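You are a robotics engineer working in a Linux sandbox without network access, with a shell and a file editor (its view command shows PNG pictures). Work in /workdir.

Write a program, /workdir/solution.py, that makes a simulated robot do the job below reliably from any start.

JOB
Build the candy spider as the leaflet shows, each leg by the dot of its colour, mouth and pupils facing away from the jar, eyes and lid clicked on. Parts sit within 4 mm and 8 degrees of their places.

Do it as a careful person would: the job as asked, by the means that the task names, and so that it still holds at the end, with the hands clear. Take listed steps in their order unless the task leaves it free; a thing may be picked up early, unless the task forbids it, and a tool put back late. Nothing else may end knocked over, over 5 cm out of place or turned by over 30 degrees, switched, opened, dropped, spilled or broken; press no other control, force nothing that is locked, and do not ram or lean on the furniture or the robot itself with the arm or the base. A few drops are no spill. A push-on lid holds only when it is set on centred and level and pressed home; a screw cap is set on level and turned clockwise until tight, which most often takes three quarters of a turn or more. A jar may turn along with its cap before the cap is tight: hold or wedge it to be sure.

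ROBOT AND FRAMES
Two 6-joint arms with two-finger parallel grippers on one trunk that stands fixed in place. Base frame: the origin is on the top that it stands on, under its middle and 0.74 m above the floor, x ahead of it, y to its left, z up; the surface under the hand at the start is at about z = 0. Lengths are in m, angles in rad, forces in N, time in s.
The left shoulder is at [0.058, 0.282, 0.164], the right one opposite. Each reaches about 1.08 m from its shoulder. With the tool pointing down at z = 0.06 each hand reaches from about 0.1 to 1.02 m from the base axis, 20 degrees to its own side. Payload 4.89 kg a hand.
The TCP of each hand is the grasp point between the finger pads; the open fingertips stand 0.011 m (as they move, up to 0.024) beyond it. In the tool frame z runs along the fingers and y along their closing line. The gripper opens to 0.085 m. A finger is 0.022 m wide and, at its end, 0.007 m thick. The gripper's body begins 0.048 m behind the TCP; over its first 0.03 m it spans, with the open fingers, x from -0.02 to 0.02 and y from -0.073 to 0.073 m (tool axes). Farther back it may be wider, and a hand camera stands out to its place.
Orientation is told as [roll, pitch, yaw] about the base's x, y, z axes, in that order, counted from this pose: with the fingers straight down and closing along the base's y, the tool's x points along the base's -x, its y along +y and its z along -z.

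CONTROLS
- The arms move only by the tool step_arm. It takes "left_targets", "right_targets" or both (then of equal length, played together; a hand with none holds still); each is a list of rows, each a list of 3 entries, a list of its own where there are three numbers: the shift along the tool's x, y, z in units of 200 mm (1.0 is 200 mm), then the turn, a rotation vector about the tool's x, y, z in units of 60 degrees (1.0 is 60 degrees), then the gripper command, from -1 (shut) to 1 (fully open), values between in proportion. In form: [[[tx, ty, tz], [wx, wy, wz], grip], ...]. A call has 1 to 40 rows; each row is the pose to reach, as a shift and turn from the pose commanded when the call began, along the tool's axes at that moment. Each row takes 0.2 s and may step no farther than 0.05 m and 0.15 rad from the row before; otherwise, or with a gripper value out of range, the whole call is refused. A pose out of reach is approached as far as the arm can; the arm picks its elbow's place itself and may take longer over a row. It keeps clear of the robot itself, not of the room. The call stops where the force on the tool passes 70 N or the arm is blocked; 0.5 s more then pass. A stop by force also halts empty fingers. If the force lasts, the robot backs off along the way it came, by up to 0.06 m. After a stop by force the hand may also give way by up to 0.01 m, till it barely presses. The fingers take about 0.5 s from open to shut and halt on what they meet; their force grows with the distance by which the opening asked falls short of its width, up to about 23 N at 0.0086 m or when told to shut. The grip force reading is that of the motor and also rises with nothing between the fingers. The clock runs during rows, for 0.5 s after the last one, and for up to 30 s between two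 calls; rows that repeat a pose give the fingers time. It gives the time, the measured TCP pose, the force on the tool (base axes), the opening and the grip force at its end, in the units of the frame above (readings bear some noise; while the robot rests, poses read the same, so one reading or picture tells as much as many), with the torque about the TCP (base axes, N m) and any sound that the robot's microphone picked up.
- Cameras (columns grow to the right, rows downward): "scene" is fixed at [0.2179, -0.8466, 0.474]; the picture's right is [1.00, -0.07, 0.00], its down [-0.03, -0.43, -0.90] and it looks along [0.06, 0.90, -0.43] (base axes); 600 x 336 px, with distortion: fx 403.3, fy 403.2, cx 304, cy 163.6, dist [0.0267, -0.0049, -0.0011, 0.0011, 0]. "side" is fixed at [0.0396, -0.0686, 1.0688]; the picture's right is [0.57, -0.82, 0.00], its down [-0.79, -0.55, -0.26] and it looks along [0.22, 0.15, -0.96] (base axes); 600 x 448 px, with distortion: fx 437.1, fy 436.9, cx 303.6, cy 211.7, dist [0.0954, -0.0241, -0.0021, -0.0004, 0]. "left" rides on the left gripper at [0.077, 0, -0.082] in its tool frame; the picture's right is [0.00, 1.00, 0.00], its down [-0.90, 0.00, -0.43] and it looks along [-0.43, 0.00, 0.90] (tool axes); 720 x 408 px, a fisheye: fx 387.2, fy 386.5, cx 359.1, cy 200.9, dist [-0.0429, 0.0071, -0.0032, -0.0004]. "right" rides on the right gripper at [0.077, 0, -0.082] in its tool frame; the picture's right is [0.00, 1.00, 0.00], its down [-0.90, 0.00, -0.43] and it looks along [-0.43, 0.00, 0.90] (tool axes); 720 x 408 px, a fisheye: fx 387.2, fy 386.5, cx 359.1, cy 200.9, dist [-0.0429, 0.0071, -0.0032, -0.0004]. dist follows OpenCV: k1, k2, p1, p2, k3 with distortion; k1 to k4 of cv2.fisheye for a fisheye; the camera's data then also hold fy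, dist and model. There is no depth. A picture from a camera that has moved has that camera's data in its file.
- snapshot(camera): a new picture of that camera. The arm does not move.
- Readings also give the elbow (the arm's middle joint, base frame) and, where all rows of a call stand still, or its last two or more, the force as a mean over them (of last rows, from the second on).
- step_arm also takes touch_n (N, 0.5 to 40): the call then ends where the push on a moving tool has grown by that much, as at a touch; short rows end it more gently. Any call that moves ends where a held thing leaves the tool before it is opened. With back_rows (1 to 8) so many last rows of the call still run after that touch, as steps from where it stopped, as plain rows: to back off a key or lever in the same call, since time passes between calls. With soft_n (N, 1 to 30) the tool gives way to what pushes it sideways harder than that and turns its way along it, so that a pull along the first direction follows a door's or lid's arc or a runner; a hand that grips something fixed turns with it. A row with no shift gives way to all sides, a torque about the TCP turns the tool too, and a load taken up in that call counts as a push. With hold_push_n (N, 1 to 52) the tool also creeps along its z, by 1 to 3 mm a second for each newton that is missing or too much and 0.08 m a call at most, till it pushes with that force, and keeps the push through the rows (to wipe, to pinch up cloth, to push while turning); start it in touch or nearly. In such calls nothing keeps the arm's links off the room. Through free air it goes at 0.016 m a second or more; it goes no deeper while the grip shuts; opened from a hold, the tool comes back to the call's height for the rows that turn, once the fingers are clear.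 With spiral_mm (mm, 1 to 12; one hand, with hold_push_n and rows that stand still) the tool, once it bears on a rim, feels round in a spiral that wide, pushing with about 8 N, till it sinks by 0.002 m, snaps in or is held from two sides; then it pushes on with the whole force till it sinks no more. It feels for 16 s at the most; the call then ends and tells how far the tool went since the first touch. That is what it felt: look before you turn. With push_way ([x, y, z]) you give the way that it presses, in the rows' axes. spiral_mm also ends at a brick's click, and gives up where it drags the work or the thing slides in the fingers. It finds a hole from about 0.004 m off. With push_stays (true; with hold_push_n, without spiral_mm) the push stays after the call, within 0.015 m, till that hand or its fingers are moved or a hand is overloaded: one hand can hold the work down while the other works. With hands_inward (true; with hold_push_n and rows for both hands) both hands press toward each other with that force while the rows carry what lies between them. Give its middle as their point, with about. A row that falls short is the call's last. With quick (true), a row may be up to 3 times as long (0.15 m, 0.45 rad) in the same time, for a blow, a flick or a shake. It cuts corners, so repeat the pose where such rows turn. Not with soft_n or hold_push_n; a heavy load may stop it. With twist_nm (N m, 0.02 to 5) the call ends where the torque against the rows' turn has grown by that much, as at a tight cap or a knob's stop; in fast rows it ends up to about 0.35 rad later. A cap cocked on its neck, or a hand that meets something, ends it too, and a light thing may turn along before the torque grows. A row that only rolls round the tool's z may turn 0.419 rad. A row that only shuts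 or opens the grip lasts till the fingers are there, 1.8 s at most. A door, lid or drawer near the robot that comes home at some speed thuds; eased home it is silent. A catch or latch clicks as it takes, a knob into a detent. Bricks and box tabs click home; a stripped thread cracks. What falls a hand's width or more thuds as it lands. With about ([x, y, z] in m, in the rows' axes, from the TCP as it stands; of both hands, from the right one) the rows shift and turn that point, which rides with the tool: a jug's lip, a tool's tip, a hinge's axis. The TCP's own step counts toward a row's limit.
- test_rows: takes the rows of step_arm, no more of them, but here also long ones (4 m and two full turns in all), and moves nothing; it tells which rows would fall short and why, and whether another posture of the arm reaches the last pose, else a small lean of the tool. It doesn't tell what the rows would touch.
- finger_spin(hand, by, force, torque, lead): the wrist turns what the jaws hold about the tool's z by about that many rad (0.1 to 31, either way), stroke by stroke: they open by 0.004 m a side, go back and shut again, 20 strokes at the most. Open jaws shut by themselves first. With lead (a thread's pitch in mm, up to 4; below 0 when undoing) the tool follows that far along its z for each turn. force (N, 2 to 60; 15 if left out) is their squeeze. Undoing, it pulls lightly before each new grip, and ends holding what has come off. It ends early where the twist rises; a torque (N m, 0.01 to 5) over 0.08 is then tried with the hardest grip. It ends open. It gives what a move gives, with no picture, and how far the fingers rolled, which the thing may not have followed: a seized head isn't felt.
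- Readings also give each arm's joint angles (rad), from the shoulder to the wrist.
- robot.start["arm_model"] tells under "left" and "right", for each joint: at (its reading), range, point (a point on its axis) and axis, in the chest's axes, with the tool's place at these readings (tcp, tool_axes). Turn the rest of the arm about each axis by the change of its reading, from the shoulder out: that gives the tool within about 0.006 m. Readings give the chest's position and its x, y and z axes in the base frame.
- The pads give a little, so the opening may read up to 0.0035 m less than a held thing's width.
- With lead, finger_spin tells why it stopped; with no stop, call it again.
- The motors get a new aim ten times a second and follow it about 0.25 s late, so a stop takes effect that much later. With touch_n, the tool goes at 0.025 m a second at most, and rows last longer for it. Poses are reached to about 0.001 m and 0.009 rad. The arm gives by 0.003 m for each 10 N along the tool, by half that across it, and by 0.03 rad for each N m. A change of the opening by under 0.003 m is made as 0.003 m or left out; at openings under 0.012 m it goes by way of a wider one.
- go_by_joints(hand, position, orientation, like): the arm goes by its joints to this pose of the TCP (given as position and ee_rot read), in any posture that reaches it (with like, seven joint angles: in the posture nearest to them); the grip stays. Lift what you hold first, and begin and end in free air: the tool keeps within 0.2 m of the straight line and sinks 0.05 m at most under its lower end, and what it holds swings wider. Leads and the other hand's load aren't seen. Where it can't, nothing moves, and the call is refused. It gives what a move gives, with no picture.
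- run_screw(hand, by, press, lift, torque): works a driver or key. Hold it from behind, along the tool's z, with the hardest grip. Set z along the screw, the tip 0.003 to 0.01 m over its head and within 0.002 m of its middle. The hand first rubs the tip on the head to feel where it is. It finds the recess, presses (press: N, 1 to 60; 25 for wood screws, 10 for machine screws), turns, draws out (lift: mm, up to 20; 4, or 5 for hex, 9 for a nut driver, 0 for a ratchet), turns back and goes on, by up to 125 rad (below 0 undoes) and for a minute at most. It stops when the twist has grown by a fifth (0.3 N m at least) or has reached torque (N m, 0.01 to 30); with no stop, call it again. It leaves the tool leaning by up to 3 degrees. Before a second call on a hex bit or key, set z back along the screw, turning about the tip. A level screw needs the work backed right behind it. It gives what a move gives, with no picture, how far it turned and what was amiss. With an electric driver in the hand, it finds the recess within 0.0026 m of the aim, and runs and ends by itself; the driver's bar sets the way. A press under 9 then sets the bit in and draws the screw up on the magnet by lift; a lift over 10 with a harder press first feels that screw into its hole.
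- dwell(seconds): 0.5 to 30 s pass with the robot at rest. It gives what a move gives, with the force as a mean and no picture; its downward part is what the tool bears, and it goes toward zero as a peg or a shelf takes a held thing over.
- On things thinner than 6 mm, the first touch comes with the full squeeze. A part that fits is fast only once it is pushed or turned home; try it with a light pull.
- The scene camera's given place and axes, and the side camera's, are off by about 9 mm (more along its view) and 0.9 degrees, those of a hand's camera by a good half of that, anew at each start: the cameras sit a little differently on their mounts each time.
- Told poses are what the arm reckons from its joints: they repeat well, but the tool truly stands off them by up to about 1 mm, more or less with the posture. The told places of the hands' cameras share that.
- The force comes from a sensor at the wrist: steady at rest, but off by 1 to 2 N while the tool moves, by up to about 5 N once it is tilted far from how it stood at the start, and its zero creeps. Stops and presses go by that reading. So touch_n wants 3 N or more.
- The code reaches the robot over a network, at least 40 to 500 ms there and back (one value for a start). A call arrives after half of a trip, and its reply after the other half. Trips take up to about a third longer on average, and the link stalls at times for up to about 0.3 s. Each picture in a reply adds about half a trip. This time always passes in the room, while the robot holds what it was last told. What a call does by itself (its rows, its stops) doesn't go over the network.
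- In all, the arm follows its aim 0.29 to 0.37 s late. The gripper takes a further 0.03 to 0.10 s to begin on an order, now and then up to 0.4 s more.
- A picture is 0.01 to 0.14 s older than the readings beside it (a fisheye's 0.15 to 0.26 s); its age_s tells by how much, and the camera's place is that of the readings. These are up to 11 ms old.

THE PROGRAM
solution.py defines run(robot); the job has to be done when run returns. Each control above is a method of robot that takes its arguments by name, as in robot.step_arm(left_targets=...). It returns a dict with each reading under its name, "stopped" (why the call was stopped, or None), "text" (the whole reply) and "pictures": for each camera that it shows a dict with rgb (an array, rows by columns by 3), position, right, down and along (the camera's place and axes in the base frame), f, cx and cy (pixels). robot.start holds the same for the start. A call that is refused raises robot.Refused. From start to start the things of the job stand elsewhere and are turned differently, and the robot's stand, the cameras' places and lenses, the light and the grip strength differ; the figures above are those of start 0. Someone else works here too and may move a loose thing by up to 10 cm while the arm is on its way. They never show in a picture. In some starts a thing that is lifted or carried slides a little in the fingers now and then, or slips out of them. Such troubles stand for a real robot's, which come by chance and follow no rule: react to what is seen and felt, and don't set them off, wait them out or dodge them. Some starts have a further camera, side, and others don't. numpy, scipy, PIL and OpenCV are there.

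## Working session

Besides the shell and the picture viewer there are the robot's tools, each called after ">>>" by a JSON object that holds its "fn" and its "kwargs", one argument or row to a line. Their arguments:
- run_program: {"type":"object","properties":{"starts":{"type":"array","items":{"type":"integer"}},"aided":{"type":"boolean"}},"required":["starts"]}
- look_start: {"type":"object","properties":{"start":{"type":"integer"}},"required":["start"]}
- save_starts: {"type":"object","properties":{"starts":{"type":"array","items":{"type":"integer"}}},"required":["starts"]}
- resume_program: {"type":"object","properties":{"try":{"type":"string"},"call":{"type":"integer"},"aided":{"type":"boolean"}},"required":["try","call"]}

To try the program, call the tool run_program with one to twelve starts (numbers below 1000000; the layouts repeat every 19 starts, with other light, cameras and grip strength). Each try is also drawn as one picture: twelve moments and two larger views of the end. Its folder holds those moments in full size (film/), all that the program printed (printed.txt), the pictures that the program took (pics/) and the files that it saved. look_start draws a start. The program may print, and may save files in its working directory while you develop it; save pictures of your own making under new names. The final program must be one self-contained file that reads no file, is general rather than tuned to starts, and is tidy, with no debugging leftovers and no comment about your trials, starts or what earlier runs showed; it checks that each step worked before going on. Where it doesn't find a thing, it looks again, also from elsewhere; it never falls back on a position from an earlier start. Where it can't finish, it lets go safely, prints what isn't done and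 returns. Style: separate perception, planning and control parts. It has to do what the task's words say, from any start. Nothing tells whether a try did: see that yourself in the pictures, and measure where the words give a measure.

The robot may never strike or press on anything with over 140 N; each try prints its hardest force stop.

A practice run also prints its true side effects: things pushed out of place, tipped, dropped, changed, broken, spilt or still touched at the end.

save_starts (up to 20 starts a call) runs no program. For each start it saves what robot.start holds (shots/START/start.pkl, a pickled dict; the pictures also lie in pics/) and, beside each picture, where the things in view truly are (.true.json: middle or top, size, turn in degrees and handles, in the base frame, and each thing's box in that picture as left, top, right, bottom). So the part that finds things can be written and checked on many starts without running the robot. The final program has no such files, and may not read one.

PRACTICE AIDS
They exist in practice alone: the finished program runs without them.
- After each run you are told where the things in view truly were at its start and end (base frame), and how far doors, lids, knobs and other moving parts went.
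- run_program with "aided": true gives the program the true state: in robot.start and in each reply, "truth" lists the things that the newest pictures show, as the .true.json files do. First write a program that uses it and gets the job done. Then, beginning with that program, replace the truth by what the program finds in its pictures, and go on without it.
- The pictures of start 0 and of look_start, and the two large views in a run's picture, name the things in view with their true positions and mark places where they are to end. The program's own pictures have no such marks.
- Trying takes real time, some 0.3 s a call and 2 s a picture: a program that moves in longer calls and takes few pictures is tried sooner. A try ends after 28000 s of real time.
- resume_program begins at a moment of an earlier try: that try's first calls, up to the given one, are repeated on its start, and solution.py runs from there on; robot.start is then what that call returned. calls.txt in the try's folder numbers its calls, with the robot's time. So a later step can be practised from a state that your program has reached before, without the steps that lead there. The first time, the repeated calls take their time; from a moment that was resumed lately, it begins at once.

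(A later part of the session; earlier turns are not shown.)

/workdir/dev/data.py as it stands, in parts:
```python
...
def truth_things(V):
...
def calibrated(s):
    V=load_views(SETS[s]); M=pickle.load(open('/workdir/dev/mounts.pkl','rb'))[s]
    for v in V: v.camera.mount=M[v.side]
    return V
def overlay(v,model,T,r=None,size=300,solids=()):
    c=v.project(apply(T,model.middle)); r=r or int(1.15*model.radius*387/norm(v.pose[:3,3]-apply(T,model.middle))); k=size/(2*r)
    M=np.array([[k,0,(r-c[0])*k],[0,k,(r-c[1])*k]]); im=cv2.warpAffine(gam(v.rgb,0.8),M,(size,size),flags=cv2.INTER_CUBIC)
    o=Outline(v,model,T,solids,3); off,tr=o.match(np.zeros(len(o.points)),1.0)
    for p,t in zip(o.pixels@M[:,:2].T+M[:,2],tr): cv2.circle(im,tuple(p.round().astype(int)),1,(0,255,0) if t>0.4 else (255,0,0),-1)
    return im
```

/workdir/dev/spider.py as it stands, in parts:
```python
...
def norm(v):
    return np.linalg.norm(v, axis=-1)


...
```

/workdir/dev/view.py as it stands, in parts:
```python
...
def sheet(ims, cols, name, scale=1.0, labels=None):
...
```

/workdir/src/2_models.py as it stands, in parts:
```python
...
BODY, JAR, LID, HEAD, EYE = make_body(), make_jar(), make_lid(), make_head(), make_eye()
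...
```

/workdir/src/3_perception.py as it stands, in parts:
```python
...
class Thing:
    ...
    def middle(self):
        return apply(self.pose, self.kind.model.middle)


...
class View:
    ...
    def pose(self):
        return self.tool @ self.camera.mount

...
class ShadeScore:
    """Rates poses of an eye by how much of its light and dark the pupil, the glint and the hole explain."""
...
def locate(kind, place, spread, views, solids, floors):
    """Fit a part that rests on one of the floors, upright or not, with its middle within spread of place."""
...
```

```bash
cd /workdir && cat > /tmp/a.py <<'E'
from data import *; from maps import crop
ims=[];lab=[]
for s,n in ((14,0),(13,1),(8,1),(8,0)):
    V=calibrated(s); T=truth_things(V)
    tag=sorted({v.tag for v in V if isinstance(v.tag,tuple) and v.tag[0]=='eye'})[n]
    vs=[v for v in V if v.tag==tag]; th=min(T,key=lambda t:norm(t.middle-tag[1]))
    f=locate(EYE,th.middle,0.008,vs,[],[0.006 if th.middle[2]>0.014 else 0.0])[0]
    print([ShadeScore(EYE.model,[v],[])(f.pose[None]).round(2) for v in vs])
    for v in vs: ims.append(overlay(v,EYE.model,f.pose,size=380)); lab.append(s)
sheet(ims,4,'ov',1,lab)
E
./py /tmp/a.py
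```

```text
[array([-0.31]), array([0.53]), array([0.64]), array([0.19])]
[array([0.71]), array([0.82]), array([0.68]), array([0.82])]
[array([0.79]), array([-0.74]), array([0.72]), array([0.78])]
[array([0.19]), array([-0.68]), array([0.]), array([0.72])]
```

View /workdir/v/ov.png

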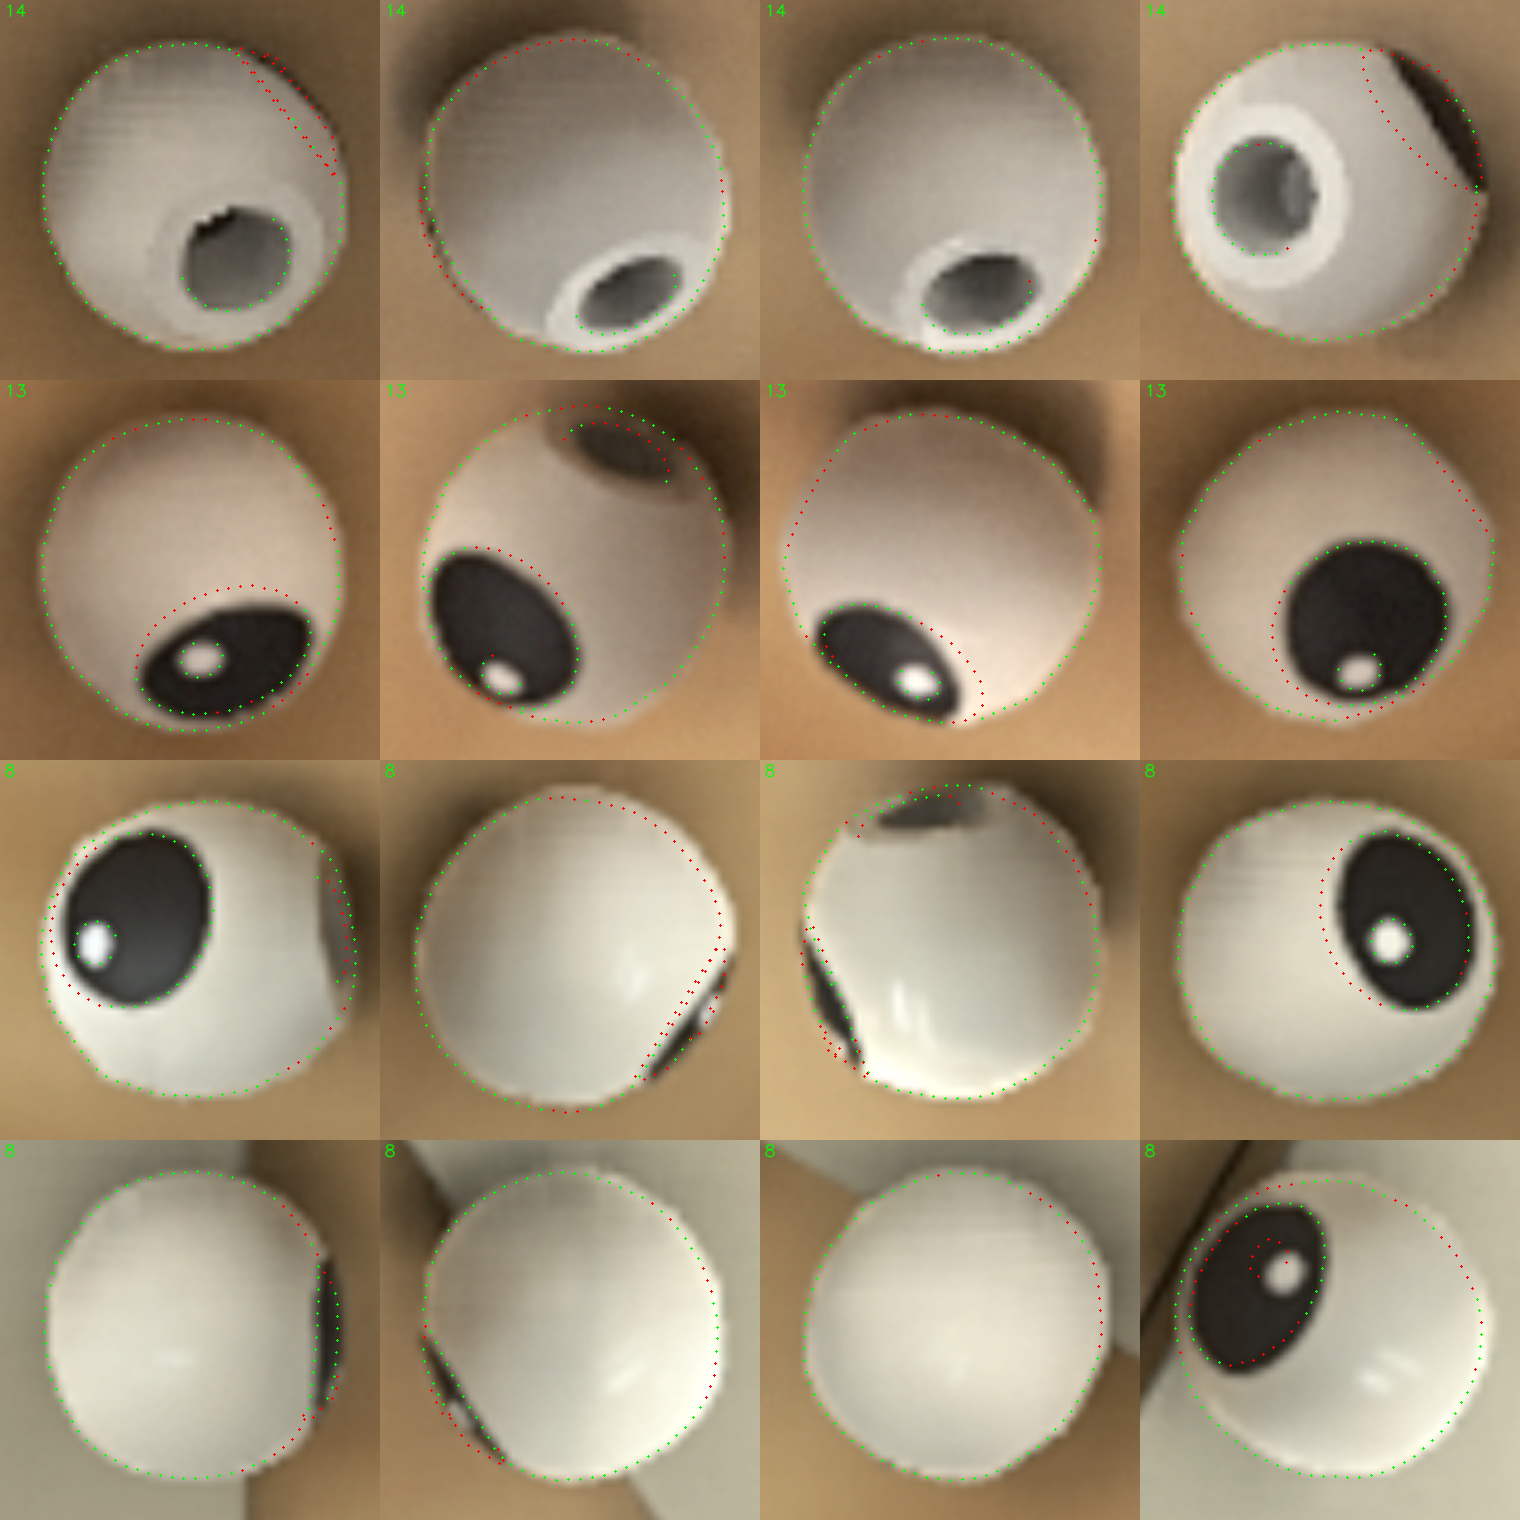

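```bash
cd /workdir && ls -la . src dev && cat build.sh py && cat src/1_geometry.py src/2_models.py
```

```text
.:
total 132
drwxr-xr-x  9 agent agent  4096 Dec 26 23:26 .
drwxr-xr-x 22 root  root   4096 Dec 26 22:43 ..
-rwxr-xr-x  1 agent agent   193 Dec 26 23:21 build.sh
drwxr-xr-x  2 agent agent  4096 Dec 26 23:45 dev
-rw-r--r--  1 agent agent 29210 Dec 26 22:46 layouts.txt
drwxr-xr-x  2 agent agent  4096 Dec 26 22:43 pics
-rwxr-xr-x  1 agent agent    65 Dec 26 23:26 py
drwxr-xr-x 24 agent agent  4096 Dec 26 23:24 runs
drwxr-xr-x 21 agent agent  4096 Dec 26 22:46 shots
-rw-r--r--  1 agent agent 55029 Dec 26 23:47 solution.py
drwxr-xr-x  2 agent agent  4096 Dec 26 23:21 src
drwxr-xr-x  3 agent agent  4096 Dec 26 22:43 start0
drwxr-xr-x  2 agent agent  4096 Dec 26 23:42 v

dev:
total 144
drwxr-xr-x 2 agent agent  4096 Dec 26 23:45 .
drwxr-xr-x 9 agent agent  4096 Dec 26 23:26 ..
-rw-r--r-- 1 agent agent  1903 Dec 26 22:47 base.py
-rw-r--r-- 1 agent agent  2533 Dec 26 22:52 cal1.py
-rw-r--r-- 1 agent agent   890 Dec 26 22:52 cal2.py
-rw-r--r-- 1 agent agent  2064 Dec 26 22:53 cal3.py
-rw-r--r-- 1 agent agent  1660 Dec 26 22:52 cam.py
-rw-r--r-- 1 agent agent  2256 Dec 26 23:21 collect.py
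-rw-r--r-- 1 agent agent  6741 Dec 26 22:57 core.py
-rw-r--r-- 1 agent agent  2065 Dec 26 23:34 data.py
-rw-r--r-- 1 agent agent  2363 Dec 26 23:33 det.py
-rw-r--r-- 1 agent agent  3676 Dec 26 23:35 dims.py
-rw-r--r-- 1 agent agent  9212 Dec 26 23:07 exp_phys1.py
-rw-r--r-- 1 agent agent  2277 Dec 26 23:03 kin.py
-rw-r--r-- 1 agent agent  1028 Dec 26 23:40 maps.py
-rw-r--r-- 1 agent agent  4093 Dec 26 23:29 mounts.pkl
-rw-r--r-- 1 agent agent 55029 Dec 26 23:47 spider.py
-rw-r--r-- 1 agent agent   645 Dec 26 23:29 t_cal.py
-rw-r--r-- 1 agent agent  1420 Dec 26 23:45 t_loc.py
-rw-r--r-- 1 agent agent  1533 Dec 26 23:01 view.py

src:
total 68
drwxr-xr-x 2 agent agent  4096 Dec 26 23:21 .
drwxr-xr-x 9 agent agent  4096 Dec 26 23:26 ..
-rw-r--r-- 1 agent agent  2725 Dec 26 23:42 1_geometry.py
-rw-r--r-- 1 agent agent 11793 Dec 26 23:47 2_models.py
-rw-r--r-- 1 agent agent 25014 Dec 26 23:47 3_perception.py
-rw-r--r-- 1 agent agent 11815 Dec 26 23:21 4_planning.py
-rw-r--r-- 1 agent agent  3682 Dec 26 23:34 5_control.py
#!/bin/bash
# build.sh [extra files]: spider.py is the clean program; solution.py gets the extras appended
cd /workdir; cat src/[0-9]_*.py > dev/spider.py; cat dev/spider.py "$@" > solution.py
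#!/bin/bash
PYTHONPATH=/workdir/dev:$PYTHONPATH exec python "$@"
"""Build the candy spider: jar, lid, short legs, long legs, head and eyes, in the leaflet's order.

Perception fits solid models of the parts to the hand cameras' pictures. Planning chooses views,
grips and paths that keep clear of the scene and of the robot. Control moves the hands and fits
each part by touch, and the job checks each step before the next.
"""
import functools
import itertools
from dataclasses import dataclass, field

import cv2
import numpy as np
from scipy.optimize import least_squares
from scipy.spatial import ConvexHull, cKDTree
from scipy.spatial.transform import Rotation

# ----------------------------------------------------------------------------------------------
# Geometry: poses are 4 x 4 matrices, in m and rad
# ----------------------------------------------------------------------------------------------

MM = 0.001
X, Y, Z = np.eye(3)
DOWN = np.diag([-1.0, 1.0, -1.0])


def norm(v):
    return np.linalg.norm(v, axis=-1)


def unit(v):
    return v / (norm(v)[..., None] + 1e-12)


def ramp(values, low, high):
    return np.clip((values - low) / (high - low), 0, 1)


def rot(vector):
    return Rotation.from_rotvec(vector).as_matrix()


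def rotvec(matrix):
    return Rotation.from_matrix(matrix).as_rotvec()


def pose(axes=None, place=(0, 0, 0)):
    result = np.eye(4)
    result[:3, 3] = place
    if axes is not None:
        result[:3, :3] = axes
    return result


def inv(frame):
    return pose(frame[:3, :3].T, -frame[:3, :3].T @ frame[:3, 3])


def apply(frame, points):
    return np.asarray(points) @ frame[:3, :3].T + frame[:3, 3]


def shifted(frame, by):
    return pose(frame[:3, :3], frame[:3, 3] + by)


def twist(values):
    return pose(rot(values[3:6]), values[:3])


def gap(a, b):
    """Distance and angle between two poses."""
    return norm(a[:3, 3] - b[:3, 3]), norm(rotvec(a[:3, :3].T @ b[:3, :3]))


def swing(a, b):
    """Rotation vector of the least turn from direction a to direction b."""
    axis = np.cross(a, b)
    return unit(axis) * np.arctan2(norm(axis), a @ b)


def heading(azimuth, tilt=np.pi / 2):
    """Direction that leans from the vertical by tilt, toward azimuth."""
    return np.array([np.cos(azimuth) * np.sin(tilt), np.sin(azimuth) * np.sin(tilt), np.cos(tilt)])


def tilt_of(frame):
    return np.arccos(np.clip(frame[2, 2], -1, 1))


def levelled(frame):
    """The upright pose nearest to frame."""
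    return pose(rot(swing(frame[:3, 2], Z)) @ frame[:3, :3], frame[:3, 3])


def circle(count):
    return np.arange(count) * 2 * np.pi / count


def spread_directions(count):
    heights = 1 - (2 * np.arange(count) + 1) / count
    return heading(np.arange(count) * np.pi * (3 - np.sqrt(5)), np.arccos(heights)).T


# ----------------------------------------------------------------------------------------------
# Models of the kit and the gripper: convex pieces of one colour each, drawn in mm
# ----------------------------------------------------------------------------------------------

DARK, PURPLE, ORANGE, WHITE, GLINT, HOLLOW, WEB, RED, GREEN, CANDY, GLASS, OTHER = range(12)
SIGHTS = spread_directions(120)
BOARD_TOP = 0.006
BODY_TOP = 0.028


def lathe(profile, at=(0, 0, 0), axis=Z, sides=24):
    """Corners of a solid of revolution, from (radius, height) pairs."""
    points = np.array([r * heading(a) + h * Z for r, h in profile for a in circle(sides)])
    return points @ rot(swing(Z, unit(np.asarray(axis, float)))).T + at


def rod(a, b, radius):
    return lathe([(radius, 0), (radius, norm(b - a))], a, b - a, 12)


def ball(at, radius):
    return spread_directions(30) * radius * 1.03 + at


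def box(low, high):
    return np.array(list(itertools.product(*zip(low, high))), float)


class Model:
    """A solid made of convex pieces, given as (corners, colour)."""

    def __init__(self, pieces, is_round=False):
        self.round = is_round
        self.hulls = [ConvexHull(corners * MM) for corners, _ in pieces]
        self.corners = [hull.points[hull.vertices] for hull in self.hulls]
        self.colours = np.array([colour for _, colour in pieces])
        planes = [np.unique(hull.equations.round(6), axis=0) for hull in self.hulls]
        self.planes = np.vstack(planes)
        self.starts = np.cumsum([0] + [len(p) for p in planes[:-1]])
        self.outline = np.vstack(self.corners)
        self.middle = (self.outline.min(0) + self.outline.max(0)) / 2
        self.radius = norm(self.outline - self.middle).max()

    def depths(self, origin, rays):
        """How far each ray runs to each piece (inf where it misses)."""
        slope = rays @ self.planes[:, :3].T + 1e-12
        reach = -(origin @ self.planes[:, :3].T + self.planes[:, 3]) / slope
        enter = np.maximum.reduceat(np.where(slope < 0, reach, -np.inf), self.starts, axis=1)
        leave = np.minimum.reduceat(np.where(slope > 0, reach, np.inf), self.starts, axis=1)
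        return np.where((enter < leave) & (leave > 0), enter, np.inf)

    def scatter(self, index, count):
        """Points spread evenly over one piece, with their normals."""
        hull, random = self.hulls[index], np.random.default_rng(index)
        faces = hull.points[hull.simplices]
        areas = np.cumsum(norm(np.cross(faces[:, 1] - faces[:, 0], faces[:, 2] - faces[:, 0])))
        chosen = np.searchsorted(areas, (np.arange(count) + 0.5) / count * areas[-1])
        mix = random.dirichlet(np.ones(3), count)
        return np.einsum('ij,ijk->ik', mix, faces[chosen]), hull.equations[chosen, :3]

    def skin(self):
        """Surface points, close enough together to stand for the solid in clearance checks."""
        points = [self.scatter(i, int(hull.area / (4 * MM) ** 2) + 1)[0] for i, hull in enumerate(self.hulls)]
        points = np.vstack(points + self.corners)
        return points[np.unique((points / (3 * MM)).round(), axis=0, return_index=True)[1]]

    def tree(self):
        return cKDTree(self.skin)

    def spots(self):
        """Sample points, their colours, and the area that each shows toward each of SIGHTS."""
        points, colours, shown = [], [], []
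        for i in range(len(self.hulls)):
            count = int(np.clip(self.hulls[i].area / (7 * MM) ** 2, 14, 90))
            spots, normals = self.scatter(i, count)
            facing = ramp(SIGHTS @ normals.T, 0.2, 1) * self.hulls[i].area / count
            for row, sight in zip(facing, SIGHTS):
                depths = self.depths(spots + 0.05 * MM * normals, np.tile(sight, (count, 1)))
                row *= np.isinf(depths[:, self.colours != GLASS].min(1))
            keep = facing.any(0)
            points.append(spots[keep])
            colours += [self.colours[i]] * keep.sum()
            shown.append(facing[:, keep])
        return np.vstack(points), np.array(colours), np.hstack(shown)


@dataclass(eq=False)
class Grip:
    """A way to hold a part: the point between the pads, the closing line, the way the fingers point."""
    point: np.ndarray
    closing: np.ndarray
    pointing: np.ndarray
    width: float
    depth: float
    cost: float = 0.0

    def tool(self):
        """The tool's pose in the part's frame."""
        axes = np.column_stack([np.cross(self.closing, self.pointing), self.closing, self.pointing])
        return pose(axes, self.point - self.pointing * (fingertip(self.width) - self.depth))


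@dataclass
class Cue:
    """How a part shows from afar: as a round patch of a colour, at some height."""
    colour: int
    height: float
    radius: float


@dataclass(eq=False)
class Kind:
    """A sort of part. Its z is up and its x to the front (or outward) as it sits in the spider."""
    name: str
    model: Model
    cue: Cue
    grips: list = field(default_factory=list)
    lies_on: np.ndarray = field(default_factory=lambda: spread_directions(80))
    stands: bool = True
    wobble: float = 0.06
    stroke: float = 0.0
    clicks: bool = False


def fingertip(opening):
    """How far the fingertips stand beyond the TCP."""
    return np.interp(opening, [0.022, 0.04, 0.06, 0.085], [0.024, 0.0225, 0.019, 0.011])


@functools.lru_cache(None)
def gripper_boxes(opening_mm):
    """Low and high corners of boxes that hold the gripper, in the tool frame."""
    tip, half = fingertip(opening_mm * MM) / MM, opening_mm / 2
    boxes = [[(-20, -43, -100), (20, 43, -48)], [(-38, -38, -160), (38, 38, -100)],
             [(-55, -20, -120), (-30, 20, -83)], [(63, -15, -115), (100, 15, -86)]]
    for x, near, far, back, front in ((11, half, half + 7.5, 40, 4), (8, half, half + 7.5, 40, 0),
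                                      (8, half, half + 13.5, 40, 6), (16, half - 2, half + 34, 65, 40),
                                      (18, 0, max(half + 34, 66), 105, 62)):
        boxes += [[(-x, near, tip - back), (x, far, tip - front)], [(-x, -far, tip - back), (x, -near, tip - front)]]
    return np.array(boxes) * MM


@functools.lru_cache(None)
def gripper_model(opening_mm, fingers_only=False):
    return Model([(box(low / MM, high / MM), OTHER) for low, high in gripper_boxes(opening_mm)[4 * fingers_only:]])


def grips_about(point, closing, best, width, depths, pitches, cost=0.0):
    """Grips along one closing line, with the fingers pointing along best or pitched away from it."""
    return [Grip(np.array(point) * MM, closing, rot(closing * pitch) @ best, width * MM, depth * MM,
                 cost + abs(pitch) + 0.15 * rank)
            for pitch in pitches for rank, depth in enumerate(depths)]


def waist_grips(height, width, depths):
    """Grips across the waist of a round part, from every side."""
    return [grip for azimuth in circle(24) for grip in grips_about(
        (0, 0, height), heading(azimuth), -Z, width, depths, np.radians(np.arange(-165, 181, 15)))]


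def make_leg(name, colour, knee, bend, foot):
    joints = [np.array([u, 0.0, z]) for u, z in ((0, 12.8), knee, bend, foot)]
    pieces = [(box((-3.7, -3.7, -15), (3.7, 3.7, 0)), DARK),
              (lathe([(6.15, 0), (6.15, 12), (4.6, 17), (1.8, 19.2)], sides=16), DARK),
              (lathe([(10.1, -5.75), (10.7, -5.1), (10.7, 5.1), (10.1, 5.75)], joints[1], Y), colour),
              (ball(joints[2], 4.7), colour), (ball(joints[3], 4.6), colour)]
    grips = []
    for side in (Y, -Y):
        grips += grips_about(joints[1], side, -Z, 12, [13], np.radians([0, -15, 15, -30, 30]), 0.1 * (side[1] > 0))
    for a, b in zip(joints, joints[1:]):
        pieces += [(rod(a, a + 0.47 * (b - a), 4.7), colour), (rod(a + 0.59 * (b - a), b, 4.7), colour),
                   (rod(a + 0.47 * (b - a), a + 0.59 * (b - a), 4.9), DARK)]
    for a, b, share in ((*joints[2:], 0.6), (*joints[1:3], 0.7), (*joints[:2], 0.35)):
        across = np.cross(unit(b - a), Y)
        for closing, pointing in itertools.product((across, -across), (Y, -Y)):
            grips += grips_about(a + share * (b - a), closing, pointing, 9.6, [4], np.radians([0, -15, 15]), 2.0)
    return Kind(name, Model(pieces), Cue(colour, 0.012, 0.011), grips, np.array([Y, -Y]), stands=False, stroke=0.015)


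def make_head():
    skull = [(12, 0), (16.8, 4), (20.5, 9), (23.3, 15), (24, 21), (23.4, 27), (20.7, 33), (15.4, 38), (9, 41.5)]
    pieces = [(lathe(skull, sides=32), PURPLE), (box((-4.8, -4.8, -15), (4.8, 4.8, 0)), DARK)]
    for side in (-1, 1):
        pieces += [(lathe([(5.25, 34), (5.25, 44.4)], (3, 12.7 * side, 0), sides=16), DARK),
                   (lathe([(2.8, 44.4), (2.8, 51.3), (2, 52.4)], (3, 12.7 * side, 0), sides=12), DARK)]
    for azimuth, height in ((0, 18.1), (-0.57, 20.7), (0.57, 20.7)):
        pieces.append((lathe([(2.8, 23.3), (2.8, 24.2)], Z * height, heading(azimuth), 8), RED))
    return Kind('head', Model(pieces), Cue(PURPLE, 0.03, 0.024), waist_grips(21, 48, [13, 8]), wobble=0.5, stroke=0.015)


def make_eye():
    globe = [(6, 0), (9.2, 3.2), (10.9, 7.5), (11.1, 11), (10.5, 14.5), (9, 18), (5.6, 20.7), (0, 22)]
    pieces = [(np.minimum(lathe(globe), (9.3, 99, 99)), WHITE),
              (lathe([(6.5, 9.2), (3.9, 10.85), (0, 11.2)], Z * 11.5, X, 16), DARK),
              (lathe([(1.5, 10.5), (1.5, 11.25)], (0, -1.9, 13.4), X, 10), GLINT),
              (lathe([(3.9, -0.1), (3.9, 1)], sides=16), HOLLOW)]
    return Kind('eye', Model(pieces), Cue(WHITE, 0.015, 0.011), waist_grips(11, 22, [6.5, 3]), wobble=0.5, stroke=0.008, clicks=True)


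def make_jar():
    globe = [(19.4, 19.5), (25.4, 26), (28.3, 34), (29.1, 43), (28.3, 52), (24.7, 60), (20, 66)]
    pieces = [(lathe([(19.4, 0), (19.4, 22)], sides=32), CANDY), (lathe([(21, 64), (19.1, 69), (19.1, 76)], sides=32), GLASS),
              (lathe(globe, sides=32), CANDY)]
    return Kind('jar', Model(pieces, True), Cue(GREEN, 0.04, 0.027), waist_grips(44, 58, [12, 7]), stroke=0.016)


def make_lid():
    pieces = [(lathe([(22.7, 0), (22.7, 14.3), (22, 15)], sides=32), DARK), (lathe([(18.5, 14), (18.5, 15.1)]), WEB)]
    return Kind('lid', Model(pieces, True), Cue(DARK, 0.012, 0.023), waist_grips(8, 46, [5]), stroke=0.009, clicks=True)


LEG_PLACES = [(np.radians(angle), ORANGE if abs(abs(angle) - 90) < 30 else PURPLE)
              for angle in (-73, -107, 73, 107, 39, -39, 141, -141)]


def make_body():
    pieces = [(lathe([(radius, -22), (radius, 0)], (x, 0, 0), sides=48), DARK)
              for x, radius in ((0, 50.7), (78, 39.7), (-62, 26.7))]
    pieces += [(lathe([(3.5, -1), (3.5, 0.1)], 25.5 * heading(azimuth), sides=16), colour)
               for azimuth, colour in LEG_PLACES]
    return Kind('body', Model(pieces), Cue(DARK, BODY_TOP, 0.06))


def make_fixtures():
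    """The stands and the leaflet, about the middle of the leg stands on the table's top."""
    stands = [box((x - 10, y - 10, 6), (x + 10, y + 10, 26)) for x in (-90, -30, 30, 90) for y in (-184, 184)]
    stands += [box((-68, 343, 6), (-44, 367, 26))]
    stands += [lathe([(6.5, 6), (6.5, 22), (3, 30)], (x, 355, 0), sides=12) for x in (17, 72)]
    leaflet = np.array([(x, y, z) for x, z in ((190, 0), (384, 268), (400, 0)) for y in (-260, 290)], float)
    return [Model([(corners, OTHER)]) for corners in stands], Model([(leaflet, OTHER)])


BODY, JAR, LID, HEAD, EYE = make_body(), make_jar(), make_lid(), make_head(), make_eye()
LEGS = {ORANGE: make_leg('orange leg', ORANGE, (29.3, 47.2), (57.5, 18.5), (71.2, -15.7)),
        PURPLE: make_leg('purple leg', PURPLE, (37.2, 60), (73.6, 22.9), (91, -15.7))}
GLOBE = Model([(spread_directions(150) * 11.6, WHITE)])
STANDS, LEAFLET = make_fixtures()
```

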